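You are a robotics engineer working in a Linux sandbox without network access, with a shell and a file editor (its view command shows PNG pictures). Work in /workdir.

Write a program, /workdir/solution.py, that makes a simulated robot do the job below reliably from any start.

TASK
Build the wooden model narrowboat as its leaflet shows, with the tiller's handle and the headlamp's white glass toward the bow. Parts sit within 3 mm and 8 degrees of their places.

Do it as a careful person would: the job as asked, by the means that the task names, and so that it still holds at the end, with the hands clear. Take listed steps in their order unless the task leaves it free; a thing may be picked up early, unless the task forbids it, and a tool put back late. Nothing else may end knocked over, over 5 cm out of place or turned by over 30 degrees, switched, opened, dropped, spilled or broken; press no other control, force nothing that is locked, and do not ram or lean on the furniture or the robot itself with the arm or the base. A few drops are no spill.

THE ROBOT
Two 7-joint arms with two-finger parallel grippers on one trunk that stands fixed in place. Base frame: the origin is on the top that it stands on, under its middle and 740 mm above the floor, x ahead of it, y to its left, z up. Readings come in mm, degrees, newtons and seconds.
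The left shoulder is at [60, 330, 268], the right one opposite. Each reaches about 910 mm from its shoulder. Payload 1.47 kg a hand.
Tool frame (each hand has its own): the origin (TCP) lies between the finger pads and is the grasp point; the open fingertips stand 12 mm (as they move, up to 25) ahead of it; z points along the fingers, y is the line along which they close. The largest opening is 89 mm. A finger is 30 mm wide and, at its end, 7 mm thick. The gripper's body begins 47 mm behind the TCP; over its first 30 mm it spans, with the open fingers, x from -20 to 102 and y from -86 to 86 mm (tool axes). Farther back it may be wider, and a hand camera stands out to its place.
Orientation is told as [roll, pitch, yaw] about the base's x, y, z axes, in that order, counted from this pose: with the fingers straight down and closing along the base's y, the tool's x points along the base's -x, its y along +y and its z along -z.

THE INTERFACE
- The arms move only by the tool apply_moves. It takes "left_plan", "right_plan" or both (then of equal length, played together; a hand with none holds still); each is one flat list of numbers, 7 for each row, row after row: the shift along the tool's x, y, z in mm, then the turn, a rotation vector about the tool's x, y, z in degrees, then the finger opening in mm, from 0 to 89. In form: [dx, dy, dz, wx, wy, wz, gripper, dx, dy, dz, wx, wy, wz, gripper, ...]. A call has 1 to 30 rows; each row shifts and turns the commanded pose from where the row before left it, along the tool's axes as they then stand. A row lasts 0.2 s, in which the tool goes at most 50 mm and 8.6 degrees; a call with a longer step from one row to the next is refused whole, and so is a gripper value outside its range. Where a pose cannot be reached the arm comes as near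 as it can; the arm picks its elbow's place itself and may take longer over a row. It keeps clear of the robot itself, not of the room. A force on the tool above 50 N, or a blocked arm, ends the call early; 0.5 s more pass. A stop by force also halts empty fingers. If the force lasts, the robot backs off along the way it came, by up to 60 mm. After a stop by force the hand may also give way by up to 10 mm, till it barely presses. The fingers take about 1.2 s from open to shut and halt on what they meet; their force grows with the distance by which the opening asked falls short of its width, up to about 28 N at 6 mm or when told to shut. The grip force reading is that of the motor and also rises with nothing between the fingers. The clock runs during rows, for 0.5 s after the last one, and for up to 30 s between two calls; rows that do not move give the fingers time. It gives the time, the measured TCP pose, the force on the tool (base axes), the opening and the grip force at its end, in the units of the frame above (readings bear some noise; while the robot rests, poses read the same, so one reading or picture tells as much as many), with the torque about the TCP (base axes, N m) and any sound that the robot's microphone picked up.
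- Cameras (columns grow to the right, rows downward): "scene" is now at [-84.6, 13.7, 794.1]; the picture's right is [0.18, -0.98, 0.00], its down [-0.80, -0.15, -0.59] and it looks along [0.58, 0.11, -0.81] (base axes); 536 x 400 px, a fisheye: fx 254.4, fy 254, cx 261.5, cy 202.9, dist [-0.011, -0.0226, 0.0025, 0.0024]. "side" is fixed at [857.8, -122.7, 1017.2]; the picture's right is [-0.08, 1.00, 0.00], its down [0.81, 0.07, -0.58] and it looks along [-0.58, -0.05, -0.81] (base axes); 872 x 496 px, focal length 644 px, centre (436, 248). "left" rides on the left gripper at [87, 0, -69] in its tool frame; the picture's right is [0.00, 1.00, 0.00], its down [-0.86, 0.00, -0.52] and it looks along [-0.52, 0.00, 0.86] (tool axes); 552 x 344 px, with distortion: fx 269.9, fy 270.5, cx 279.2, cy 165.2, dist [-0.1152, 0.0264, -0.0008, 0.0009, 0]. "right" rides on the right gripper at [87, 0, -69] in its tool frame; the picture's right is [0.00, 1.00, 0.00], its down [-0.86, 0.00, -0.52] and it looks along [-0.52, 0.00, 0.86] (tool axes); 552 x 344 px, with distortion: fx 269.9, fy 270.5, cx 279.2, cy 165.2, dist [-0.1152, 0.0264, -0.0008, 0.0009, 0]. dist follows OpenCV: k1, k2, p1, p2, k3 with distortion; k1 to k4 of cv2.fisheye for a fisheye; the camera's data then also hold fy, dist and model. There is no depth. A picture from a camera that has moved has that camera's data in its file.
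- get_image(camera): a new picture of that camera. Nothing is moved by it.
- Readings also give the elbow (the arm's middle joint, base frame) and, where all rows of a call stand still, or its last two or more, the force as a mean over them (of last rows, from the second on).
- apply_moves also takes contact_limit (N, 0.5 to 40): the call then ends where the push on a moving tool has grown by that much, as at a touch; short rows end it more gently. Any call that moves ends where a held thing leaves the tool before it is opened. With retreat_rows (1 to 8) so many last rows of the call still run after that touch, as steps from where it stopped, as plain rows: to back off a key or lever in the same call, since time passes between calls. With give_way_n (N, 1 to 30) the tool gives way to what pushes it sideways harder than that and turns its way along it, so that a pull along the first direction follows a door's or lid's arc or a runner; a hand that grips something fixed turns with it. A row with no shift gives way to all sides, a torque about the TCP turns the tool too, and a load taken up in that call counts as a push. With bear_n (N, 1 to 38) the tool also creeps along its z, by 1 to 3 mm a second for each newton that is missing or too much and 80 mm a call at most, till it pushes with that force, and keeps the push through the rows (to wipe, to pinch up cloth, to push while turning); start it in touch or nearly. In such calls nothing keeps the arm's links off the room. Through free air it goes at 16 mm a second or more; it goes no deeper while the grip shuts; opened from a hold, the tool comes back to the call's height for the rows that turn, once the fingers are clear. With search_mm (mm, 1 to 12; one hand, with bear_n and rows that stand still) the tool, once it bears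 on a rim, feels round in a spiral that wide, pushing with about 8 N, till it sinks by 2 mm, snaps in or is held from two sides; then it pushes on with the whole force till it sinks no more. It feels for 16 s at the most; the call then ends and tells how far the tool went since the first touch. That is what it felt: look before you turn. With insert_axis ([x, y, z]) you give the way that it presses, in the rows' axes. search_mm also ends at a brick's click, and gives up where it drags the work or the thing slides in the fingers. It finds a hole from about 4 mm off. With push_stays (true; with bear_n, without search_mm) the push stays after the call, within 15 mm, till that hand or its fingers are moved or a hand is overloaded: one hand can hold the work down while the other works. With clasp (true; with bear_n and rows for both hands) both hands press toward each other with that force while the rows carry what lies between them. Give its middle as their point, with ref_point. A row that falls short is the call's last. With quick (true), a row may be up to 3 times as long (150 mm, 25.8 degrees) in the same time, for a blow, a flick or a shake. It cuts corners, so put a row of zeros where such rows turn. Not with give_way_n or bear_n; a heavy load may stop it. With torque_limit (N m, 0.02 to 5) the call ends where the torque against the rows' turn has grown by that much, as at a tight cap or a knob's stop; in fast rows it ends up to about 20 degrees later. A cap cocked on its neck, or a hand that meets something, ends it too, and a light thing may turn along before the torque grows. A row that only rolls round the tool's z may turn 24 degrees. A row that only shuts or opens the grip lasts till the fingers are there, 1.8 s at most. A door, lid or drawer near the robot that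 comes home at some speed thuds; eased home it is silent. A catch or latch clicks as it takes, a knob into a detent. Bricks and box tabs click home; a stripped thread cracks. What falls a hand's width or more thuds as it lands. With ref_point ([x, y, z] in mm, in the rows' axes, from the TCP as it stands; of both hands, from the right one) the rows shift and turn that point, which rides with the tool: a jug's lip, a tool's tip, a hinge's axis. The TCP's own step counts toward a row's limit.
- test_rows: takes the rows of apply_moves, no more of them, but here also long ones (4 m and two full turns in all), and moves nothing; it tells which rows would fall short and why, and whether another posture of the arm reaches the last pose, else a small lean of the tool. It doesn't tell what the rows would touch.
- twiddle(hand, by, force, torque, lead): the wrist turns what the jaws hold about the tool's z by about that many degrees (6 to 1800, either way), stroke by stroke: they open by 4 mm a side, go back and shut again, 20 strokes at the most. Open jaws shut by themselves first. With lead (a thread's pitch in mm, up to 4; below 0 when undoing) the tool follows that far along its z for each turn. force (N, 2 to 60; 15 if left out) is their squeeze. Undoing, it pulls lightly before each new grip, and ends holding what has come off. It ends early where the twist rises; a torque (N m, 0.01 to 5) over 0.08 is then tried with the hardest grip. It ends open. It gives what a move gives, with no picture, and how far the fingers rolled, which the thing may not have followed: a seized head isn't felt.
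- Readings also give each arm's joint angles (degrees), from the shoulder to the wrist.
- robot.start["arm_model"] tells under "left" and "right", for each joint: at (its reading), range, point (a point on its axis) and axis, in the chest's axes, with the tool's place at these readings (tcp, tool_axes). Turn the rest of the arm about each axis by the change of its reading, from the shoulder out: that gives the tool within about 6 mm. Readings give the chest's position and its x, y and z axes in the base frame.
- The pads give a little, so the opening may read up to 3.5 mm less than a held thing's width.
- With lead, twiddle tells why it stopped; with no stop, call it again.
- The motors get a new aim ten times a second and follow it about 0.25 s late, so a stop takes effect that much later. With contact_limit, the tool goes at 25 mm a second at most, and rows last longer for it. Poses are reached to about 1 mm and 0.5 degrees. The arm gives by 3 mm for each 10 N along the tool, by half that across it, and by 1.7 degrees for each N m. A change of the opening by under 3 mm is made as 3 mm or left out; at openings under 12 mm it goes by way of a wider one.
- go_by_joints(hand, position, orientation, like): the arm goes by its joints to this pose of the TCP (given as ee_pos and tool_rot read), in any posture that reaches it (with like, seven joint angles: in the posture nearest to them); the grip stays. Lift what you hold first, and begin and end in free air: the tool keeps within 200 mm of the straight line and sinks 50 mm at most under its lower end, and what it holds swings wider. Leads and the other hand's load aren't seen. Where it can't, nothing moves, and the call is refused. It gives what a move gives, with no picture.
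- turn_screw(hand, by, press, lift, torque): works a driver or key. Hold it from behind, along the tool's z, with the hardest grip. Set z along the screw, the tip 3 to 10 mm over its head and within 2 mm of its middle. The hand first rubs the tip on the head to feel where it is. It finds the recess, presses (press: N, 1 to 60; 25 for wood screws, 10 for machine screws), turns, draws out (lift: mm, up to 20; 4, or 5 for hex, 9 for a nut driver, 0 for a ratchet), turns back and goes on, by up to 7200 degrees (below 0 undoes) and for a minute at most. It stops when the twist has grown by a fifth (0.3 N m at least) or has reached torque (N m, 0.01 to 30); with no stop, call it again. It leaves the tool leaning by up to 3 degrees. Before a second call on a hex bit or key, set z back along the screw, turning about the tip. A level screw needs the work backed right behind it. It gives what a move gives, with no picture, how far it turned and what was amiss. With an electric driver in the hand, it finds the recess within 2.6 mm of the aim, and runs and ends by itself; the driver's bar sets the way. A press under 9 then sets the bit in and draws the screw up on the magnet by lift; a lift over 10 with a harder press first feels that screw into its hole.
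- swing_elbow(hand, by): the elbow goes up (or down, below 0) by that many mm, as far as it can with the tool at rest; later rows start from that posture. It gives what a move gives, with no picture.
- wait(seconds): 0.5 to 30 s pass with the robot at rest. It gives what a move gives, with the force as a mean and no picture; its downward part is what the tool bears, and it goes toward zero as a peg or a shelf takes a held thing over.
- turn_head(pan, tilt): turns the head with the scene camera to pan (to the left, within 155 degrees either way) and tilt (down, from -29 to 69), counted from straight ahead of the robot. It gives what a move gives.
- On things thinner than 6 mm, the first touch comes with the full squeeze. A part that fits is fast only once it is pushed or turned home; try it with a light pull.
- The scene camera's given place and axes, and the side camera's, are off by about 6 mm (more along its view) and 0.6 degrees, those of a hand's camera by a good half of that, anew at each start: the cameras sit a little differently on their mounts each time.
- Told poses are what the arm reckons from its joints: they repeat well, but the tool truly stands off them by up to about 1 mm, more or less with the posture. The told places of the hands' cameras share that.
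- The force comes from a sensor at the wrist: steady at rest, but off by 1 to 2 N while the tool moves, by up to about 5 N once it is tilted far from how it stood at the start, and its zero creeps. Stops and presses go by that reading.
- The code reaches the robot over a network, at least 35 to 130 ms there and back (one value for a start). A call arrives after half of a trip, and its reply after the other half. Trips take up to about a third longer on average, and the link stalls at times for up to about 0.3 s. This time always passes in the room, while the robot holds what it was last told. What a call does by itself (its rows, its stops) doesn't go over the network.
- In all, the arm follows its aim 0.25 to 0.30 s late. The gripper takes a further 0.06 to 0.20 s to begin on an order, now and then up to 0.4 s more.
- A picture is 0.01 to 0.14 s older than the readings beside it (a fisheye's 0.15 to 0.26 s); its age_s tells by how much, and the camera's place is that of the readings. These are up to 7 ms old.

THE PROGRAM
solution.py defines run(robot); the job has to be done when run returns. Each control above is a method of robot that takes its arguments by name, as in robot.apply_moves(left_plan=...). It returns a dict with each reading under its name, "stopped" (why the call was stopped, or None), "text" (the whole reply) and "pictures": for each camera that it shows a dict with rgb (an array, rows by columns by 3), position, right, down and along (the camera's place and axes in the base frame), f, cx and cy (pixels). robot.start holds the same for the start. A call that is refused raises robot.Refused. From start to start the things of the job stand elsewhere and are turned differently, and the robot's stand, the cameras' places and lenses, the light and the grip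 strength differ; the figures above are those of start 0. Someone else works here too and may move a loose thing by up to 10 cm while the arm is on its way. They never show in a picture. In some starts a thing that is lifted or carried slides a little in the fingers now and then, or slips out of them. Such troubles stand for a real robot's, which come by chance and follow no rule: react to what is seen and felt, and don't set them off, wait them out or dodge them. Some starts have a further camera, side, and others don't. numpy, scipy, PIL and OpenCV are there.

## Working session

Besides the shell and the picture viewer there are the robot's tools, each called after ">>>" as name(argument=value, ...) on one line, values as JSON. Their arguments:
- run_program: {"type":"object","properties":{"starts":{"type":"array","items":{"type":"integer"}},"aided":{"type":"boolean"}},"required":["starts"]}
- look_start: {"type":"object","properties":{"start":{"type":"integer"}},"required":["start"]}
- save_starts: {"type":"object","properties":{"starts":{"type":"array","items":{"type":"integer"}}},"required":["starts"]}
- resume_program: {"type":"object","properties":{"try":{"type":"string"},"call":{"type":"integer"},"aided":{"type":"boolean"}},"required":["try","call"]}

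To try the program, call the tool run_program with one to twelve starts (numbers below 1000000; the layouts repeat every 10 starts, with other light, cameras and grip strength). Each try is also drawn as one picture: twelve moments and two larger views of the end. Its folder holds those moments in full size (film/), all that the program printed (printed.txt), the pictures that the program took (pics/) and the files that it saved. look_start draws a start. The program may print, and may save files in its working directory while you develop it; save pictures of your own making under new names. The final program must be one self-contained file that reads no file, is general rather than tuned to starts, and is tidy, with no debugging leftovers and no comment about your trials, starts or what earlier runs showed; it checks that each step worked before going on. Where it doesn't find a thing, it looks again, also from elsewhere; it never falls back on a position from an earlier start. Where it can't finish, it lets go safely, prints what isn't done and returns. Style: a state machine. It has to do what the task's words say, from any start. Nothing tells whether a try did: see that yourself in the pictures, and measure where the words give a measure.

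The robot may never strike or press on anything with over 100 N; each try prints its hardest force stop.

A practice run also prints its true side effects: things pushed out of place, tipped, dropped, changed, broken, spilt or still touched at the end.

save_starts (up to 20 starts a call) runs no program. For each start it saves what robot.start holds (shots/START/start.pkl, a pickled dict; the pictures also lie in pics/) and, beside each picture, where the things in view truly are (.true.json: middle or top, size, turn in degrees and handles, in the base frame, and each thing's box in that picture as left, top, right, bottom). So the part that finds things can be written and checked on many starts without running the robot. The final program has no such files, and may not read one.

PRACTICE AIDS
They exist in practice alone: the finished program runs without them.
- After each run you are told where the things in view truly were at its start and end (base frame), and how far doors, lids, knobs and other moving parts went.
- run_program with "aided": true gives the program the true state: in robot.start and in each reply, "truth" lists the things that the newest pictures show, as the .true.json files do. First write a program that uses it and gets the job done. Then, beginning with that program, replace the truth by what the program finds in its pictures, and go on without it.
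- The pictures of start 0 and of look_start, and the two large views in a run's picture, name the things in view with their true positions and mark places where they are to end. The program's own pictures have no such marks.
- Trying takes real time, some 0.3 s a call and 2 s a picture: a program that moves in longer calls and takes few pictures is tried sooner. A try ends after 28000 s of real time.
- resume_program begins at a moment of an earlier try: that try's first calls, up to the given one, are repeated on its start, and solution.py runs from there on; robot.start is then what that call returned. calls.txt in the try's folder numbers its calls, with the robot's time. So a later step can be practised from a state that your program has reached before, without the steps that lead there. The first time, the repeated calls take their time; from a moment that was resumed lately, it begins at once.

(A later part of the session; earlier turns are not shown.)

```bash
cd /workdir && cat src/d_body.py src/e_motion.py
```

```text
# ---------------------------------------------------------------- the robot's body

HANDS = ("left", "right")
WIDEST = 89.0
PAD_HALF_WIDTH, PAD_LENGTH = 15.0, 38.0
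CAMERA_PLACE, CAMERA_AXIS = np.array([87.0, 0, -69]), unit([-0.52, 0, 0.855])


def tip_reach(opening):
    """How far the fingertips stand ahead of the TCP: they swing on 55 mm links."""
    return np.sqrt(55.0 ** 2 - (opening / 2 - 9.0) ** 2) - 30.0


def slab(xs, ys, z):
    return [(xs[0], ys[0], z), (xs[1], ys[0], z), (xs[1], ys[1], z), (xs[0], ys[1], z)]


@functools.cache
def finger_solids(opening):
    gap, tip, flare, solids = opening / 2, tip_reach(opening), min(52, 57 - 0.17 * opening), []
    for side in (-1, 1):
        def out(a, b):
            return side * (gap + a), side * (gap + b)

        solids += [box((-15, 15), out(0, 7), (tip - 42, tip), BLACK),
                   box((-9, 9), out(0, 13.5), (tip - 42, tip - 10), BLACK),
                   Solid(slab((-16, 16), out(0, 17), tip - 39), slab((-16, 16), out(-8, 26), tip - 72), BLACK),
                   Solid(slab((-8, 8), out(5, 20), tip - 46), slab((-8, 8), out(5, flare), tip - 66), BLACK),
                   box((-8, 8), out(5, flare), (tip - 92, tip - 66), BLACK)]
    return solids


PALM_SOLIDS = [Solid(slab((-21, 21), (-51, 51), -47), slab((-36, 36), (-49, 49), -150), WHITE),
               box((70, 106), (-15, 15), (-100, -60), BLACK), box((38, 85), (-7, 7), (-128, -88), BLACK),
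               box((-55, -28), (-17, 17), (-115, -79), BLACK)]


def surface_points(solids, step):
    """Points on the faces of four-cornered solids, about `step` apart."""
    points = []
    for solid in solids:
        low, high = solid.low, solid.high
        spans = np.linalg.norm([low[1] - low[0], low[3] - low[0], high[0] - low[0]], axis=1)
        shares = np.stack(np.meshgrid(*[np.linspace(0, 1, int(s / step) + 2) for s in spans]), -1).reshape(-1, 3)
        u, v, w = np.hsplit(shares[((shares == 0) | (shares == 1)).any(1)], 3)
        a, b = (ring[0] + u * (ring[1] - ring[0]) + v * (ring[3] - ring[0]) for ring in (low, high))
        points.append(a + w * (b - a))
    return np.vstack(points)


@functools.cache
def hand_points(opening, step=5.0):
    """Points on the fingers' blades and on the rest of the hand, in the tool frame."""
    solids = finger_solids(opening)
    blades = [s for i, s in enumerate(solids) if i % 5 < 2]
    links = [s for i, s in enumerate(solids) if i % 5 >= 2]
    return surface_points(blades, step), surface_points(links + PALM_SOLIDS, 2.6 * step)


def hand_outline(opening, load=()):
    """A few points that stand for the hand and what it carries, in the tool frame."""
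    return np.vstack([*hand_points(round(opening), 14.0), np.reshape(load, (-1, 3))])


def trunk_solids():
    """The arms' columns with their plugs, and the post that carries the head."""
    post = Solid(slab((-18, 18), (-18, 18), 100), slab((-145, -105), (-18, 18), 760), BLACK)
    solids = rod(50, 0, 80, GREY) + [box((-125, 72), (-32, 32), (78, 108), BLACK), post,
                                     box((-170, -40), (-60, 60), (720, 900), BLACK)]
    for y in (-330, 330):
        column = rod(64, 0, 14, WHITE) + rod(47, 14, 270, WHITE) + [box((-110, 0), (-30, 30), (0, 55), WHITE)]
        solids += moved(column, frame((60, y, 0)))
    return solids


TRUNK = trunk_solids()


class Chain:
    """Kinematics of one arm, and balls that fill its links."""

    UPPER_ARM, FOREARM, WRIST = slice(0, 7), slice(7, 18), slice(18, None)
    RADII = np.array([50.0] * 10 + [42] * 6 + [36] * 2 + [44] * 2 + [42] * 4)
    EASY_RANGES = np.array([(-175, 175), (-75, 105), (-110, 110), (0, 180), (-140, 140), (-50, 175), (-175, 175)])

    def __init__(self, start, hand):
        model, chest = start["arm_model"][hand], np.array(start["chest position"])
        self.zero, self.limits = np.array(model["at"]), np.clip(Chain.EASY_RANGES, *np.hsplit(np.array(model["range"]), 2))
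        self.points, self.axes = np.array(model["point"]) + chest, unit(model["axis"])
        self.tool = frame(np.array(model["tcp"]) + chest, np.array(model["tool_axes"]).T)
        self.cross = np.array([np.cross(np.eye(3), axis) for axis in self.axes])
        self.mirror = 1 if hand == "right" else -1
        self.seeds = np.random.default_rng(0).uniform(
            [-120, -60, -40, 50, -120, -40, -175], [120, 50, 40, 170, 120, 120, 175], (24, 7))

    def forward(self, joints):
        """Tool poses, and each joint's point and axis, for rows of joint angles."""
        angles = np.radians(np.atleast_2d(joints) - self.zero)[:, :, None, None]
        turns = np.eye(3) + np.sin(angles) * self.cross + (1 - np.cos(angles)) * (self.cross @ self.cross)
        count = len(angles)
        rotation, shift = np.tile(np.eye(3), (count, 1, 1)), np.zeros((count, 3))
        points, axes = np.empty((2, count, 7, 3))
        for j in range(7):
            points[:, j], axes[:, j] = rotation @ self.points[j] + shift, rotation @ self.axes[j]
            rotation = rotation @ turns[:, j]
            shift = points[:, j] - rotation @ self.points[j]
        tools = np.tile(np.eye(4), (count, 1, 1))
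        tools[:, :3, :3], tools[:, :3, 3] = rotation @ self.tool[:3, :3], rotation @ self.tool[:3, 3] + shift
        return tools, points, axes

    def solve(self, goal, seeds, elbow=None, rounds=30):
        """Postures at `goal` from each seed, and which of them are good; `elbow` draws joint 3."""
        joints = np.array(np.atleast_2d(seeds), float)
        for left in range(rounds, 0, -1):
            tools, points, axes = self.forward(joints)
            turns = Rotation.from_matrix(goal[..., :3, :3] @ tools[:, :3, :3].transpose(0, 2, 1))
            miss = np.c_[(goal[..., :3, 3] - tools[:, :3, 3]) / 200, turns.as_rotvec()]
            rates = np.concatenate([np.cross(axes, tools[:, None, :3, 3] - points) / 200, axes], 2)
            back = rates @ np.linalg.inv(rates.transpose(0, 2, 1) @ rates + 1e-3 * np.eye(6))
            pull = np.zeros_like(joints)
            if elbow is not None and left > 6:
                pull[:, 2] = np.radians(elbow - joints[:, 2]) * 0.6
            step = pull + (back @ (miss - (pull[:, None] @ rates)[:, 0])[..., None])[..., 0]
            joints += np.degrees(step * np.minimum(1, 0.6 / (abs(step).max(1, keepdims=True) + 1e-9)))
            if elbow is not None:
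                joints[:, ::2] = (joints[:, ::2] + 180) % 360 - 180
                joints[:, 3] = np.clip(joints[:, 3], 25, 190)
        return joints, (np.linalg.norm(miss, axis=1) < 4e-3) & (self.slack(joints) > 2.5)

    def slack(self, joints):
        return np.minimum(joints - self.limits[:, 0], self.limits[:, 1] - joints).min(-1)

    def awkwardness(self, joints):
        near_end = np.clip(18 - np.minimum(joints - self.limits[:, 0], self.limits[:, 1] - joints), 0, None)
        return (0.5 * abs(joints[..., 2]) + 0.15 * abs(joints[..., 4]) + 4 * near_end.sum(-1)
                + 1.5 * np.clip(15 - joints[..., 5], 0, 60) + 2 * np.clip(45 - joints[..., 3], 0, None))

    def balls(self, joints):
        """Tool poses and the centres of the balls, for rows of joint angles."""
        tools, p, a = self.forward(joints)
        shoulder, upper, elbow, wrist = p[:, 1], p[:, 2], p[:, 3], p[:, 4]
        along = unit(np.sign(((wrist - elbow) * a[:, 4]).sum(1))[:, None] * a[:, 4])
        back = [tools[:, :3, 3] - d * tools[:, :3, 2] for d in (160, 200, 240, 262)]
        a = a * self.mirror
        centres = [shoulder + (upper - shoulder) * t for t in (0, 0.25, 0.5, 0.75, 1)]
        centres += [shoulder + a[:, 1] * 72, shoulder + a[:, 1] * 65 + (upper - shoulder) * 0.3]
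        centres += [elbow + a[:, 3] * d for d in (-60, 0, 55)] + [wrist - along * 305 - a[:, 3] * 55]
        centres += [wrist - along * d for d in (290, 240, 190, 140, 50)]
        centres += [wrist - along * d - a[:, 5] * e for d, e in ((110, 45), (55, 72))]
        centres += [wrist - a[:, 5] * d for d in (0, 72)] + back
        return tools, np.stack(centres, 1)


# ---------------------------------------------------------------- motion

FAR = 60.0  # clearances beyond this are not told apart
CRUISE = 62.0  # the height that clears a loose part wherever it lies
CARRYING_PACE = 10.0  # per row; a part that slips out at that speed does not roll far
LONGEST_LEG = np.array([50, 50, 60, 60, 90, 70, 200])  # for each joint, in one move by the joints
GIVE = np.array([0.15, 0.15, 0.3])  # how far a newton pushes the tool along its axes
PARK_JOINTS = np.array([-168.0, 12, 0, 40, 0, 128, 0])  # leans an idle arm back, away from the table


class Trouble(Exception):
    """A step did not work out."""


def clearance(solids, points, limit=FAR, table=0.0):
    """Each point's distance from the table and the solids, up to `limit`."""
    spots = points.reshape(-1, 3)
    least = np.minimum(spots[:, 2] - table, limit)
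    low, high = spots.min(0) - limit, spots.max(0) + limit
    for solid in solids:
        if (solid.most > low).all() and (solid.least < high).all():
            near = np.flatnonzero(((spots > solid.least - limit) & (spots < solid.most + limit)).all(1))
            from_ball = np.linalg.norm(spots[near] - solid.centre, axis=1) - solid.radius
            least[near] = np.minimum(least[near], np.maximum(solid.clearance(spots[near]), from_ball))
    return least.reshape(points.shape[:-1])


def ball_gaps(a, radii_a, b, radii_b):
    """For each row, the least gap between balls a and balls b."""
    squares = (a * a).sum(-1)[:, :, None] + (b * b).sum(-1)[:, None] - 2 * a @ b.transpose(0, 2, 1)
    return (np.sqrt(np.maximum(squares, 0)) - np.reshape(radii_a, (-1, 1)) - radii_b).min((1, 2))


def tool_pose(position, roll_pitch_yaw):
    return frame(position, Rotation.from_euler("xyz", roll_pitch_yaw, degrees=True).as_matrix() @ FINGERS_DOWN)


def between(a, b, share):
    return frame(a[:3, 3] + share * (b[:3, 3] - a[:3, 3]),
                 (a @ turn(share * rotvec_of(inverse(a) @ b)))[:3, :3])


class Arm:
    """One arm: its readings, its straight moves, and its planned moves through the room."""

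    def __init__(self, robot, hand, readings):
        self.robot, self.hand, self.readings = robot, hand, readings
        self.chain = Chain(robot.start, hand)
        self.mate = None
        self.side = 1 if hand == "left" else -1
        self.park_pose = self.chain.forward(PARK_JOINTS)[0][0]
        self.column = np.array([(*self.chain.points[0, :2], height) for height in range(10, 211, 50)])
        self.taken_as_parked = False
        self.aim = self.pose
        self.grip = WIDEST
        self.load = ()
        self.random = np.random.default_rng(1)

    def reading(self, name):
        return np.array(self.readings[f"{self.hand}_{name}"], float)

    @property
    def pose(self):
        return tool_pose(self.reading("ee_pos"), self.reading("tool_rot"))

    @property
    def joints(self):
        return self.reading("joint angles")

    @property
    def opening(self):
        return float(self.reading("opening"))

    @property
    def force(self):
        return self.reading("contact_force")

    @property
    def outline(self):
        return hand_outline(self.opening, self.load)

    def bulk(self):
        """Balls that fill the arm and its hand as they stand."""
        tools, centres = self.chain.balls(PARK_JOINTS if self.taken_as_parked else self.joints)
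        hand = carry(tools[0], [(0, 45, -65), (0, -45, -65), (0, 35, -10), (0, -35, -10), (0, 0, -115), (85, 0, -80)])
        return np.vstack([centres[0], hand, self.column]), np.r_[Chain.RADII, 45, 45, 36, 36, 55, 30, [50] * 5]

    # -- what is possible

    def link_room(self, joints, solids, outline):
        """For rows of joint angles, the links' room from the things, and the arm's room from the robot."""
        tools, balls = self.chain.balls(joints)
        hand = outline @ tools[:, :3, :3].transpose(0, 2, 1) + tools[:, None, :3, 3]
        radii, upper, fore, wrist = Chain.RADII, Chain.UPPER_ARM, Chain.FOREARM, Chain.WRIST
        outer = slice(fore.start, None)
        mate, mate_radii = self.mate.bulk()
        gaps = [(clearance(solids + TRUNK, balls[:, outer], FAR + 50) - radii[outer]).min(1),
                clearance(TRUNK, hand, table=-np.inf).min(1),
                ball_gaps(balls, radii, mate[None], mate_radii) - 26,
                ball_gaps(hand, 0, mate[None], mate_radii) - 22,
                ball_gaps(balls[:, wrist], radii[wrist], balls[:, upper], radii[upper]) - 23,
                ball_gaps(hand, 0, balls[:, :wrist.start], radii[:wrist.start]) - 22,
                ball_gaps(balls[:, wrist], radii[wrist], self.column[None], 50) - 18,
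                ball_gaps(hand, 0, self.column[None], 50) - 24]
        return np.min(gaps, axis=0)

    def margins(self, joints, solids, outline):
        """For rows of joint angles: the links' room, the room round the hand and its load, and their height."""
        tools = self.chain.forward(joints)[0]
        points = outline @ tools[:, :3, :3].transpose(0, 2, 1) + tools[:, None, :3, 3]
        return np.c_[self.link_room(joints, solids, outline), clearance(solids, points).min(1), points[..., 2].min(1)]

    def strains(self, tools):
        """A quick guess of how awkward each of some tool poses is."""
        x, y = (tools[:, :2, 3] - self.column[0, :2]).T
        seeds = np.tile([0.0, 0, 0, 110, 0, 70, 0], (len(tools), 1))
        seeds[:, 0] = self.chain.mirror * np.degrees(np.arctan2(y, x))
        joints, good = self.chain.solve(tools, seeds, np.zeros(len(tools)), 18)
        room = self.link_room(joints, [], hand_outline(40))
        return self.chain.awkwardness(joints) + 100 * ~good + 2 * np.clip(15 - room, 0, 60)

    def postures(self, poses, solids, opening=None):
        """Good postures at the first of some poses from which the others are reached too, best first."""
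        near, outline = self.joints, self.outline if opening is None else hand_outline(opening)
        seeds = np.vstack([near, self.chain.seeds])
        for elbows in (np.zeros(len(seeds)), np.resize([50.0, -50.0, 25.0, -25.0], len(seeds))):
            first, good = self.chain.solve(poses[0], seeds, elbows)
            first = first[good]
            first = first[np.unique(np.round(first / 6), axis=0, return_index=True)[1]]
            joints, cost = first, 0.05 * abs(first - near).sum(1)
            for pose in poses:
                if not len(first):
                    break
                joints, good = self.chain.solve(pose, joints, rounds=6)
                room = self.link_room(joints, solids, outline)
                good &= room > 5
                cost = cost + (self.chain.awkwardness(joints) + 4 * np.clip(22 - room, 0, None)) / len(poses)
                first, joints, cost = first[good], joints[good], cost[good]
            if len(first):
                return sorted(zip(cost, first), key=lambda pair: pair[0])
        return []

    def can_slide(self, goal, solids):
        """Whether the straight way to a pose is within reach and clear."""
        poses = np.array([between(self.pose, goal, share) for share in (0.33, 0.66, 1)])
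        joints, good = self.chain.solve(poses, np.tile(self.joints, (3, 1)), rounds=8)
        need = np.minimum((4, 12, 12), self.margins(self.joints, solids, self.outline) - 1)
        return good.all() and (self.margins(joints, solids, self.outline) > need).all()

    # -- moves

    def _call(self, control, **arguments):
        reply = control(**arguments)
        self.readings.update(reply)
        return reply["stopped"]

    def rows_to(self, goal, pace):
        shift, rotvec = goal[:3, 3] - self.aim[:3, 3], rotvec_of(inverse(self.aim) @ goal)
        count = int(min(30, max(np.linalg.norm(shift) / pace, np.linalg.norm(rotvec) / 6) + 1))
        return [[*(between(self.aim, goal, k / count)[:3, :3].T @ shift / count), *(rotvec / count), self.grip]
                for k in range(count)]

    def play(self, rows, **options):
        plan = [float(number) for row in rows for number in row]
        return self._call(self.robot.apply_moves, **{f"{self.hand}_plan": plan}, **options)

    def slide(self, goal, pace=25.0, **options):
        """Goes straight to a pose. Returns why it stopped short, or None."""
        stopped = self.play(self.rows_to(goal, pace), **options)
        miss, twist = gap_between(goal, self.pose)
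        self.aim = self.pose if stopped or miss > 2 or twist > 2 else goal
        return stopped or ("fell short" if miss > 7 or twist > 4 else None)

    def settle(self, goal):
        """Works off most of what is left between the measured pose and `goal`."""
        miss, twist = gap_between(goal, self.pose, (0, 0, 25))
        if miss > 0.5 or twist > 0.4:
            self.aim = between(goal, self.pose, 0.7)
            self.slide(goal)

    def relax(self, free):
        """Takes back a push that is left over; `free` is what the force reads with no push."""
        axes, push = self.pose[:3, :3], self.force - free
        self.aim = frame(-axes @ (push @ axes * GIVE)) @ self.pose
        if np.linalg.norm(push) > 3:
            self.slide(self.pose)

    def rest(self, seconds=0.5):
        self._call(self.robot.wait, seconds=seconds)

        self.grip = float(np.clip(opening, 0, WIDEST))
        self.play([[0, 0, 0, 0, 0, 0, self.grip]])

    def _leg(self, goal, posture):
        angles = Rotation.from_matrix(goal[:3, :3] @ FINGERS_DOWN).as_euler("xyz", degrees=True)
        stopped = self._call(self.robot.go_by_joints, hand=self.hand, position=goal[:3, 3].tolist(),
                             orientation=angles.tolist(), like=posture.tolist())
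        self.aim = self.pose if stopped else goal
        if stopped:
            raise Trouble(f"the {self.hand} arm was stopped on its way: {stopped}")

    def _hurry(self, route, wariness):
        for end in route:
            count = int((abs(end - self.joints) / LONGEST_LEG).max() * (1 + wariness / 12)) + 1
            for step in np.linspace(self.joints, end, count + 1)[1:]:
                self._leg(self.chain.forward(step)[0][0], step)

    def _glide(self, steps):
        """Goes through close-set postures, a row for each. Rows leave the elbow free, so it is set right at times."""
        for some in np.array_split(steps, len(steps) // 8 + 1):
            poses = self.chain.forward(some)[0]
            moves = [inverse(a) @ b for a, b in zip([self.aim, *poses], poses)]
            stopped = self.play([[*move[:3, 3], *rotvec_of(move), self.grip] for move in moves])
            self.aim = self.pose if stopped else poses[-1]
            if stopped:
                raise Trouble(f"the {self.hand} arm was stopped on its way: {stopped}")
            if abs(self.joints - some[-1]).max() > 6 or gap_between(self.aim, self.pose)[0] > 3:
                self._leg(poses[-1], some[-1])

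    def travel(self, goal, posture, solids):
        """Goes to `goal`, in about that posture; with a load, slowly and low. Returns whether there was a way."""
        posture = self.chain.solve(goal, posture, rounds=8)[0][0]
        for wariness in (0, 12):
            router = Router(self, self.joints, posture, solids, self.outline, wariness)
            route = router.route()
            if route is None:
                LOG("no route", self.hand, self.joints, posture, self.margins(np.array([self.joints, posture]), solids, self.outline))
                return False
            with contextlib.suppress(self.robot.Refused):
                if len(self.load):
                    self._glide(router.draped(route)[1:])
                else:
                    self._hurry(route, wariness)
                return gap_between(goal, self.pose)[0] < 5
        return False

    def go(self, goal, solids):
        """Goes to a pose in the free, in any good posture."""
        return any(self.travel(goal, posture, solids) for _, posture in self.postures([goal], solids)[:3])


class Router:
    """Finds postures that lead an arm clear of everything to a goal, by growing a tree of ways from each end."""

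    SWEEP = np.array([1, 1, 0.7, 0.8, 0.5, 0.5, 0.3])  # how much each joint moves the hand
    SPREAD = np.array([25, 20, 15, 20, 30, 20, 40])

    def __init__(self, arm, start, goal, solids, outline, wariness=0):
        self.arm, self.ends = arm, np.array([start, goal])
        self.margins = functools.partial(arm.margins, solids=solids, outline=outline)
        self.at_ends = self.margins(self.ends)
        self.wanted = np.array([14.0 + wariness, 22, CRUISE])

    def advance(self, a, b):
        """The free postures on the straight way from a toward b, and whether they reach it."""
        steps = np.linspace(a, b, int((abs(b - a) * self.SWEEP).sum() / 3) + 2)
        away = abs(steps[:, None] - self.ends).max(2, keepdims=True)
        need = np.minimum((self.at_ends - 1.5 + away * (0.25, 0.4, 0.8)).min(1), self.wanted)
        for first in range(0, len(steps), 12):
            blocked = (self.margins(steps[first:first + 12]) < need[first:first + 12]).any(1)
            if blocked.any():
                return steps[:first + blocked.argmax()], False
        return steps, True

    def free(self, a, b):
        return self.advance(a, b)[1]

    def grow(self, tree, target):
        """Extends a tree toward a posture. Returns the new way, or None, and whether it gets there."""
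        way = min(tree, key=lambda way: (abs(way[-1] - target) * self.SWEEP).sum())
        steps, reached = self.advance(way[-1], target)
        if not reached and len(steps) < 4:
            return None, False
        tree.append(way + [steps[-1 if reached else -2]])
        return tree[-1], reached

    def shortened(self, way):
        kept, at = [], 0
        while at < len(way) - 1:
            at = next(k for k in range(len(way) - 1, at, -1) if k == at + 1 or self.free(way[at], way[k]))
            kept.append(way[at])
        return kept

    def spaced(self, way):
        """Postures along a way, one for each row of a slow move."""
        fine = np.vstack([np.linspace(a, b, int(abs(b - a).max()) + 2) for a, b in zip(way, way[1:])])
        tools = self.arm.chain.forward(fine)[0]
        turns = Rotation.from_matrix(tools[:, :3, :3])
        rows = np.max([np.linalg.norm(np.diff(tools[:, :3, 3], axis=0), axis=1) / CARRYING_PACE,
                       np.degrees((turns[:-1].inv() * turns[1:]).magnitude()) / 6,
                       abs(np.diff(fine, axis=0)).max(1) / 6], axis=0)
        marks = np.r_[0, np.cumsum(rows)]
        even = np.linspace(0, marks[-1], int(marks[-1]) + 2)
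        return np.transpose([np.interp(even, marks, column) for column in fine.T])

    def draped(self, route):
        """The route in close-set postures, each let down as far as is safe."""
        chain, steps = self.arm.chain, self.spaced([self.ends[0], *route])
        tools, lowered, count = chain.forward(steps)[0], steps.copy(), np.arange(len(steps))
        depths, sinking = np.zeros(len(steps)), count[1:-1]
        while len(sinking):
            depths[sinking] += 10
            lowered[sinking], good = chain.solve(raised(tools[sinking], -depths[sinking]), lowered[sinking], rounds=4)
            good &= (self.margins(lowered[sinking]) > self.wanted).all(1)
            depths[sinking[~good]] -= 10
            sinking = sinking[good]
        depths = (depths + CARRYING_PACE * abs(count[:, None] - count)).min(1)
        return self.spaced(chain.solve(raised(tools, -depths), steps, rounds=10)[0])

    def route(self, attempts=1500):
        """The postures to pass through, the goal last; or None."""
        chain, random, (start, goal) = self.arm.chain, self.arm.random, self.ends
        if self.free(start, goal):
            return [goal]
        trees, tools = ([[start]], [[goal]]), chain.forward(self.ends)[0]
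        for height in (40, 80, 130, 200):
            for tree, posture, good in zip(trees, *chain.solve(raised(tools, height), self.ends, rounds=10)):
                if good and self.free(tree[-1][-1], posture):
                    tree.append(tree[-1] + [posture])
            if self.free(trees[0][-1][-1], trees[1][-1][-1]):
                return self.shortened(trees[0][-1] + trees[1][-1][::-1])
        for attempt in range(attempts):
            side = attempt % 2
            via = start + (goal - start) * random.random() + random.normal(0, self.SPREAD * min(1 + attempt / 80, 3))
            via = np.clip(via, chain.limits[:, 0] + 8, chain.limits[:, 1] - 8)
            if chain.forward(via)[0][0, 2, 3] < tools[:, 2, 3].max() + 120 + 2 * attempt:
                way = self.grow(trees[side], via)[0]
                rest, joined = self.grow(trees[1 - side], way[-1]) if way else (None, False)
                if joined:
                    return self.shortened((way + rest[-2::-1])[::1 - 2 * side])
        return None


def camera_pose(target, distance, bearing, elevation):
    """The tool pose from which its camera looks down at `target`, seen just clear of the fingers."""
    tool = turn(Z * bearing) @ tool_pose((0, 0, 0), (0, elevation - 53.0, 0))
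    sight = carry(turn(Z * bearing) @ turn(Y * elevation), X)
    return frame(target - distance * sight - carry(tool, CAMERA_PLACE)) @ tool
```

```bash
cd /workdir && cat src/h_job.py
```

```text
# ---------------------------------------------------------------- the job

ATTEMPTS = 10  # times that a part is gone for
INSERTIONS = 3  # tries for each time that it is taken
SEARCHES = 5  # of the whole table, for a part that is needed and missing
EARLY_SURVEYS = 4  # by one arm or the other, before work begins with a later part still missing
MISHAPS = 50  # setbacks in all
REVIEWS = 3


class State(enum.Enum):
    (START, SURVEY, TAKE_STOCK, CHOOSE, SEARCH, PLAN, APPROACH, DRAG, GRASP, CARRY, ALIGN, INSERT, SET_DOWN, RELEASE,
     CHECK, RECOVER, REVIEW, FINISH, DONE) = range(19)


def same_spin(kind, pose, like):
    """The pose, with a round part's turn about its own axis taken from another pose."""
    if kind.folds != ROUND:
        return pose
    return frame(pose[:3, 3], (swing(like[:3, 2], pose[:3, 2]) @ like)[:3, :3])


def squared(held, pinch):
    """A part's pose in the tool frame once the pads have shut on it."""
    middle, axis = np.add(pinch.least, pinch.most) / 2, held[:3, :3] @ pinch.axis
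    return nudge(held, np.r_[-Y * carry(held, middle), rotvec_of(swing(axis, Y * np.sign(axis[1])))], middle)


def fit_held(kind, view, held, pulls):
    """A held part's pose in the tool frame, and whether it has slid from `held`.

    One picture tells only how far it has moved across the line of sight. The rest follows from the `pulls`:
    the directions, in the tool frame, in which its weight has drawn it.
    """
    shape, centre = kind.shape, carry(held, kind.shape.centre)
    across = unit(np.cross(Y, centre - CAMERA_PLACE))
    belief = (stiffness((1.5, 1, 1.5), (0.5, 0.8, 0.5), view.tool[:3, :3])
              + depth_belief(view, carry(view.tool, centre), 0.08))

    def fitted(slide):
        pose = refine(shape, view.tool @ frame(slide) @ held, [view], belief, (), (3, 2, 1.5, 1.5)).pose
        return merit_of(shape, pose, [view], ()) - 0.01 * np.linalg.norm(slide), inverse(view.tool) @ pose

    pulls = [pull * [1, 0, 1] for pull in pulls if abs(pull @ across) > 0.25]
    slides = [0 * Z] + [pull * length for pull in pulls for length in (3, 6, 9, 12)]
    merit, pose = max(map(fitted, slides), key=lambda pair: pair[0])
    seen = (carry(pose, shape.centre) - centre) @ across
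    pull = max(pulls, key=lambda pull: pull @ across * seen, default=0 * Z)
    slid = abs(seen) > 1.1 and pull @ across * seen > 0
    pose = fitted(pull * seen / (pull @ across) if slid else 0 * Z)[1]
    LOG("held", merit, carry(pose, shape.centre) - centre, rotvec_of(pose @ inverse(held)), "slid" * int(slid))
    SHOW("held", view, [(shape, view.tool @ pose)])
    return same_spin(kind, pose, held), slid


class Job:
    """The state machine. Each state is a method that returns the next state."""

    def __init__(self, robot):
        self.robot, self.bench = robot, Bench(robot)
        self.step = self.thing = self.course = None
        self.taken = self.held = None  # the held part's pose in the tool frame: since it last slid, and as last seen
        self.leads = []  # places at which to look for what is lost
        self.boat_lost = False
        self.views, self.barred = [], []
        self.attempts = collections.Counter()
        self.surveys = self.searches = self.insertions = self.returns = self.mishaps = self.reviews = 0

    @property
    def kind(self):
        return STEPS[self.step][0]

    @property
    def arm(self):
        return self.bench.active

    def run(self, state=State.START):
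        while state is not State.DONE:
            state = self.advance(state)

    def advance(self, state):
        try:
            return getattr(self, state.name.lower())()
        except (Trouble, self.robot.Refused) as trouble:
            print(f"Setback in {state.name}: {trouble}")
            LOG("TROUBLE", trouble)
            self.mishaps += 1
            if self.mishaps > MISHAPS:
                return State.FINISH
            return State.SURVEY if state in (State.START, State.SURVEY) else State.RECOVER

    def move(self, goal, pace=25.0, **options):
        stopped = self.arm.slide(goal, pace, **options)
        if stopped:
            raise Trouble(f"a move of the {self.arm.hand} hand ended early: {stopped}")

    # -- finding

    def start(self):
        for arm in self.bench.arms:
            x, y, z = arm.pose[:3, 3]
            arm.slide(frame((min(x, 360), y, max(z, 330)), arm.pose[:3, :3]))
        return State.SURVEY

    def survey(self):
        """The arms look the table over in turn, till each has measured its camera against the hull."""
        bench, arm = self.bench, self.bench.arms[self.surveys % 2]
        if len(bench.calibrated) == 2:
            return State.TAKE_STOCK
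        if self.surveys >= 8:
            return State.FINISH
        self.surveys += 1
        self.views = self.views[-8:] + bench.survey(arm, (self.surveys - 1) // 2)
        bench.find_fixtures([HULL], self.views)
        if HULL in bench.fixtures and arm not in bench.calibrated:
            bench.calibrate(arm)
            LOG("calibrated", arm.hand, bench.cameras[arm].offset, bench.hull.pose)
        return State.SURVEY

    def take_stock(self):
        self.bench.take_stock(self.views)
        LOG("stock", len(self.bench.things()), "missing", self.bench.missing())
        return State.CHOOSE

    def open_steps(self):
        """The steps that are left and whose seat is there."""
        seated = self.bench.seated
        return [step for step, (_, _, level) in enumerate(STEPS)
                if step not in seated and self.attempts[step] < ATTEMPTS
                and all(earlier in seated for earlier in range(step) if STEPS[earlier][2] < level)]

    def choose(self):
        if not self.open_steps():
            return State.REVIEW
        self.step = self.open_steps()[0]
        things = [thing for thing in self.bench.loose if thing.kind is self.kind]
        if self.boat_lost or self.bench.missing():
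            needed = self.boat_lost or not things
            if self.leads or (self.searches < SEARCHES if needed else self.surveys < EARLY_SURVEYS):
                return State.SEARCH
        if self.boat_lost:
            return State.FINISH
        if not things:
            self.attempts[self.step], self.searches = ATTEMPTS, 0
            return State.CHOOSE
        self.searches = 0
        self.thing = self.thing if self.thing in things else things[0]
        if self.accept():
            return State.CHOOSE
        self.attempts[self.step] += 1
        return State.PLAN

    def search(self):
        """Looks for what is lost: first where it was last known, then all over."""
        bench = self.bench
        if self.leads:
            spot = self.leads.pop() * [1, 1, 0]
            views = list(bench.circle(spot, 300, 2))
            bench.confirm(views, spot)
        else:
            views = [view for arm in (self.arm, self.arm.mate) for view in bench.survey(arm, self.surveys // 2)]
            self.searches, self.surveys = self.searches + 1, self.surveys + 2
            if self.searches == 3:
                bench.loose = []
        self.boat_lost = self.boat_lost and not bench.find_boat(views)
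        bench.take_stock(views)
        LOG("stock", [thing for thing in bench.loose if thing.kind is self.kind], "missing", bench.missing())
        return State.CHOOSE

    def drop_record(self):
        self.bench.loose = [thing for thing in self.bench.loose if thing is not self.thing]

    def forget(self):
        """Takes the part as lost, near where it was last known."""
        self.drop_record()
        self.leads = self.leads[:self.boat_lost] + [self.thing.centre]

    def note(self, pose):
        """Takes the part as lying loose in that pose."""
        self.drop_record()
        self.thing = Thing(self.kind, pose)
        self.bench.loose.append(self.thing)

    def accept(self):
        """Takes the step as done if its part is in its seat."""
        if not self.bench.in_seat(self.step, self.thing.pose):
            return False
        self.drop_record()
        self.bench.seated.add(self.step)
        self.bench.place_boat(self.bench.hull.pose)
        self.thing, self.barred = None, []
        return True

    # -- taking

    def plan(self):
        self.course = Planner(self.bench, self.thing, self.bench.seat(self.step), self.barred).plan()
        if self.course is None:
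            self.barred = []
            raise Trouble(f"there is no way to take the {self.kind.name}")
        LOG("plan", self.thing, self.course.arm.hand, self.course.cost, "seat" if self.course.inserted else "detour", self.course.hold.pinch.width if self.course.hold.pinch else "DRAG", angle_between(self.course.tool(self.course.take)[:3, 2], -Z), angle_between(self.course.tool(self.course.leave)[:3, 2], -Z))
        return State.APPROACH

    def approach(self):
        take, arm = self.course.take, self.course.arm
        self.bench.use(arm)
        arm.set_grip(take.opening)
        if arm.travel(frame(take.way * STAND_OFF) @ self.course.tool(take), take.posture, self.bench.obstacles()):
            return State.GRASP if self.course.hold.pinch else State.DRAG
        self.barred.append((arm, self.course.tool(take)))
        return State.CHOOSE

    def drag(self):
        arm, tool = self.arm, self.course.tool(self.course.take)
        self.barred.append((arm, tool))
        self.move(raised(tool, 12), 5, contact_limit=6)
        if arm.slide(raised(tool, -8), 1.5, contact_limit=3):
            arm.slide(raised(arm.aim, -1.5))
            arm.slide(self.course.leave.pose @ inverse(self.course.take.pose) @ arm.aim, 3, contact_limit=12)
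        self.move(raised(arm.pose, STAND_OFF), 8)
        self.forget()
        return State.CHOOSE

    def sight(self, pose):
        """Takes a picture and returns the loose part's pose near the given one, or None if it is not there."""
        kind, screens, first = self.kind, solids_of(self.bench.things(self.thing)), not self.views
        self.views.append(self.bench.snap(self.arm))
        belief = stiffness((4, 4, 0.6), (1.5, 1.5, 6) if kind.small else (0.4, 0.4, 3))
        reaches, fits = (12, 7, 4.5, 3, 2, 1.5, 1.5)[kind.small if first else 3:], []
        for spin, handicap in [(np.eye(4), 0)] + [(spin, 0.08) for spin in kind.lookalikes if first and not kind.small]:
            fit = refine(kind.shape, self.course.take.pose @ spin, self.views, belief, screens, reaches,
                         start=pose @ spin)
            fits.append((merit_of(kind.shape, fit.pose, self.views[-1:], screens) - handicap, fit.pose))
        merit, fitted = max(fits, key=lambda pair: pair[0])
        LOG("sight", *[pair[0] for pair in fits], carry(fitted, kind.shape.centre), difference(kind, fitted, pose))
        SHOW("sight", self.views[-1], [(kind.shape, fitted)], screens)
        return same_spin(kind, fitted, pose) if merit > (0.45 if first else 0.15) else None

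    def grasp(self):
        arm, take, hold, kind = self.arm, self.course.take, self.course.hold, self.kind
        self.views = []
        pose = self.sight(take.pose)
        if pose is None:
            self.forget()
            return State.CHOOSE
        apart, askew = difference(kind, pose, take.pose)
        if apart > 6 or askew > 12:
            self.note(pose)
            return State.CHOOSE
        tool = frame(carry(pose, hold.tool[:3, 3]), (rested(kind, pose) @ hold.tool)[:3, :3])
        self.barred.append((arm, self.course.tool(take)))  # till it has worked
        self.move(frame(take.way * 35) @ tool, 5, contact_limit=8)
        if arm.slide(tool, 5, contact_limit=5):
            LOG("touched", gap_between(arm.pose, tool))
            if gap_between(arm.pose, tool)[0] > 3.5:
                raise Trouble(f"the fingers met something at the {kind.name}")
            arm.slide(frame(take.way) @ arm.pose)
        last = self.sight(pose)
        if last is None or difference(kind, last, pose)[0] > 3.5:
            raise Trouble(f"the {kind.name} is not seen between the fingers")
        arm.set_grip(0)
        LOG("shut", arm.opening, hold.pinch.width, arm.reading("contact_force"))
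        if not (arm.opening > 4 if hold.pinch.rough else -3.5 < arm.opening - hold.pinch.width < 2.5):
            raise Trouble(f"the fingers did not shut squarely on the {kind.name}")
        self.barred.pop()
        held = inverse(self.views[-1].tool) @ last
        self.taken = self.held = held if hold.pinch.rough else squared(held, hold.pinch)
        self.drop_record()
        self.insertions = self.returns = 0
        arm.load = carry(self.held, kind.shape.edge[::4])
        self.move(raised(arm.aim, LIFT), CARRYING_PACE)
        return State.CARRY

    # -- placing

    @property
    def destination(self):
        """Where the held part goes; after a setback, that is where it came from."""
        return self.course.take if self.returns else self.course.leave

    def carry(self):
        tool = self.course.tool(self.destination)
        if not self.arm.travel(raised(tool, LIFT), self.destination.posture, self.bench.obstacles()):
            self.barred.append((self.arm, tool))
            raise Trouble(f"there is no way to carry the {self.kind.name}")
        return State.ALIGN if self.course.inserted and not self.returns else State.SET_DOWN

    def watch(self):
        """Takes a picture and fits how the part sits in the fingers."""
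        view = self.bench.snap(self.arm)
        if self.arm.opening < 4:
            raise Trouble(f"the {self.kind.name} is no longer in the fingers")
        pulls = -self.course.tool(self.course.take)[2, :3], -view.tool[2, :3]
        self.held, slid = fit_held(self.kind, view, self.taken, pulls if angle_between(*pulls) > 20 else pulls[1:])
        self.taken = self.held if slid else self.taken
        view.fingers += moved(self.kind.shape.solids, view.tool @ self.held)
        self.views.append(view)

    def track_boat(self):
        if not self.bench.track_boat(self.views, STEPS[self.step][2]):
            self.boat_lost, self.leads = True, [self.bench.hull.centre]
            raise Trouble("the boat is not where it was")

    def seat(self):
        """The held part's seat, turned as the part is."""
        part = self.arm.pose @ self.held
        seat = min(self.bench.seat(self.step) @ QUARTERS, key=lambda seat: gap_between(seat, part)[1])
        return same_spin(self.kind, seat, part)

    def home(self, height=0.0):
        """The tool's pose with the held part so high over its seat; till it is low, it shuns its neighbour."""
        shun = self.bench.hull.pose[:3, 0] * AWAY_FROM_NEIGHBOUR.get(self.kind, 0) * (3.0 if height >= HOVER else 0.2)
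        return frame(shun + Z * height) @ self.seat() @ inverse(self.held)

    def offset(self):
        """Where the held part is from its seat, in the seat's axes."""
        return (inverse(self.bench.seat(self.step)) @ self.arm.pose @ self.held)[:3, 3]

    def align(self):
        self.views, above = [], self.arm.aim
        for side in () if self.kind.small else (-1, 1):
            asides = (raised(above, 5) @ frame(Y * side * distance) for distance in (65, 45))
            aside = next((pose for pose in asides if self.arm.can_slide(pose, self.bench.obstacles())), None)
            if aside is not None:
                self.move(aside, CARRYING_PACE)
                self.watch()
        if not self.views:
            self.watch()
        self.track_boat()
        self.move(self.home(LIFT), CARRYING_PACE)
        self.move(self.home(HOVER), 5, contact_limit=8)
        self.watch()
        self.track_boat()
        return State.INSERT

    def looks_home(self):
        """Whether the held part, which sinks no further, is seen in line with its seat: it may have slid unseen."""
        self.views, centre = [], self.kind.shape.centre
        self.watch()
        self.track_boat()
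        part = self.arm.pose @ self.held
        sight = unit(carry(part, centre) - self.views[0].pose[:3, 3])
        sunk = frame(-sight * self.offset()[2] / min(sight[2], -0.3)) @ part
        apart, askew = gap_between(sunk, self.seat(), centre)
        LOG("looks home", self.offset(), apart, askew)
        if apart > 1.8 or askew > 5:
            return False
        self.held = inverse(self.arm.pose) @ sunk
        return True

    def insert(self):
        arm = self.arm
        self.insertions += 1
        self.move(self.home(11), 2)
        arm.settle(self.home(11))
        free = arm.force
        LOG("after settle", self.offset(), gap_between(self.home(), arm.pose)[1])
        arm.slide(self.home(-4), 1.5, contact_limit=9)
        LOG("descended", self.offset(), arm.force - free)
        for searched in (False, True):
            if 0.5 < self.offset()[2] < 7.3:
                arm.slide(raised(arm.aim, -self.offset()[2] - 6), 1.5, contact_limit=14)
                LOG("pushed", self.offset(), arm.force - free)
            if self.offset()[2] > 3 and not searched:
                down = (arm.pose[:3, :3].T @ -Z).tolist()
                arm.play([[0, 0, 0, 0, 0, 0, arm.grip]] * 3, bear_n=10, search_mm=2.5 + self.insertions,
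                         insert_axis=down)
                LOG("searched", self.offset(), arm.force - free)
                arm.relax(free)
            else:
                break
        arm.relax(free)
        if self.offset()[2] < 2.2 or (self.offset()[2] < 5.5 and self.looks_home()):
            return State.RELEASE
        self.move(raised(arm.pose, HOVER), 4)
        self.move(self.home(LIFT), 8)
        if self.insertions >= INSERTIONS:
            raise Trouble(f"the {self.kind.name} does not go in")
        return State.ALIGN

    def set_down(self):
        self.views = []
        self.watch()
        centre, target, part = self.kind.shape.centre, self.destination.pose, self.arm.pose @ self.held
        part = nudge(part, np.r_[0, 0, 0, rotvec_of(swing(part[:3, :3] @ target[2, :3], Z))], centre)
        tool = frame(carry(target, centre) - carry(part, centre)) @ part @ inverse(self.held)
        if not self.arm.slide(raised(tool, HOVER), 5, contact_limit=6):
            self.arm.slide(raised(tool, -5), 2, contact_limit=3.5)
        return State.RELEASE

    def let_go(self):
        self.arm.set_grip(self.arm.opening + 2 * SLACK)
        self.note(self.arm.pose @ self.held)
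        self.held, self.arm.load = None, ()

    def release(self):
        self.let_go()
        self.move(frame(self.destination.way * STAND_OFF) @ self.arm.aim, 8)
        return State.CHECK

    def check(self):
        """Looks at the part that was let go; at one that should be in its seat and seems not to be, from all round."""
        bench, due = self.bench, self.bench.in_seat(self.step, self.thing.pose, 3)
        steady = due or (not self.returns and np.linalg.norm(off_rest(self.kind, self.thing.pose)) < 9)
        pose = bench.examine(self.thing, [bench.snap(self.arm)] if steady else [], STEPS[self.step][2] if due else None)
        if due and (pose is None or not bench.in_seat(self.step, pose)):
            pose = bench.examine(self.thing, list(bench.circle(self.thing.centre, 200, 3)), STEPS[self.step][2])
        if pose is None:
            self.forget()
        else:
            self.note(pose)
            LOG("check", carry(inverse(bench.seat(self.step)), pose[:3, 3]), difference(self.kind, pose, bench.seat(self.step)))
        return State.CHOOSE

    # -- setbacks and the end

    def recover(self):
        """Gets the hand free and empty after a setback: a held part goes back to where it was taken."""
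        arm = self.arm
        if self.held is not None:
            arm.rest(1.5)
            if arm.opening > 4 and self.returns < 2:
                self.returns += 1
                self.arm.slide(raised(arm.pose, max(0, self.clear_height() - arm.pose[2, 3])), 8)
                return State.CARRY
        self.free_hand()
        if self.thing:
            self.forget()
        return State.CHOOSE

    def clear_height(self):
        """How high the tool is when lifted over the nearer end of the plan."""
        tools = [self.course.tool(stop) for stop in (self.course.take, self.course.leave)]
        return min(tools, key=lambda tool: gap_between(tool, self.arm.pose)[0])[2, 3] + LIFT

    def free_hand(self):
        """Lowers what the hand holds onto whatever is under it, opens, and draws back from anything near."""
        arm = self.arm
        if self.held is not None:
            if arm.opening > 4:
                arm.slide(raised(arm.pose, -carry(arm.pose, arm.load)[:, 2].min() - 3), 5, contact_limit=4)
            self.let_go()
        elif arm.grip == 0:
            arm.set_grip(max(self.course.take.opening, arm.opening + 2 * SLACK))
        if (arm.margins(arm.joints, self.bench.obstacles(), arm.outline)[0, 1:] < (15, 50)).any():
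            arm.slide(frame(unit(Z - 2 * arm.pose[:3, 2]) * STAND_OFF) @ arm.pose, 10)

    def review(self):
        """A last look along the boat: a fitting that is no longer in its seat is sought and put back."""
        bench = self.bench
        self.reviews += 1
        if self.reviews > REVIEWS or not bench.seated:
            return State.FINISH
        for step, thing in bench.astray():
            print(f"The {thing.kind.name} is not in its seat.")
            bench.seated.remove(step)
            self.leads = [thing.centre]
        bench.place_boat(bench.hull.pose)
        return State.CHOOSE if self.open_steps() else State.FINISH

    def finish(self):
        for tidy in self.free_hand, lambda: self.bench.park(self.arm):
            with contextlib.suppress(Trouble, self.robot.Refused):
                tidy()
        undone = [kind.name for step, (kind, _, _) in enumerate(STEPS) if step not in self.bench.seated]
        print("Not done: " + ", ".join(undone) if undone else "The narrowboat is built.")
        return State.DONE


def run(robot):
    Job(robot).run()
```

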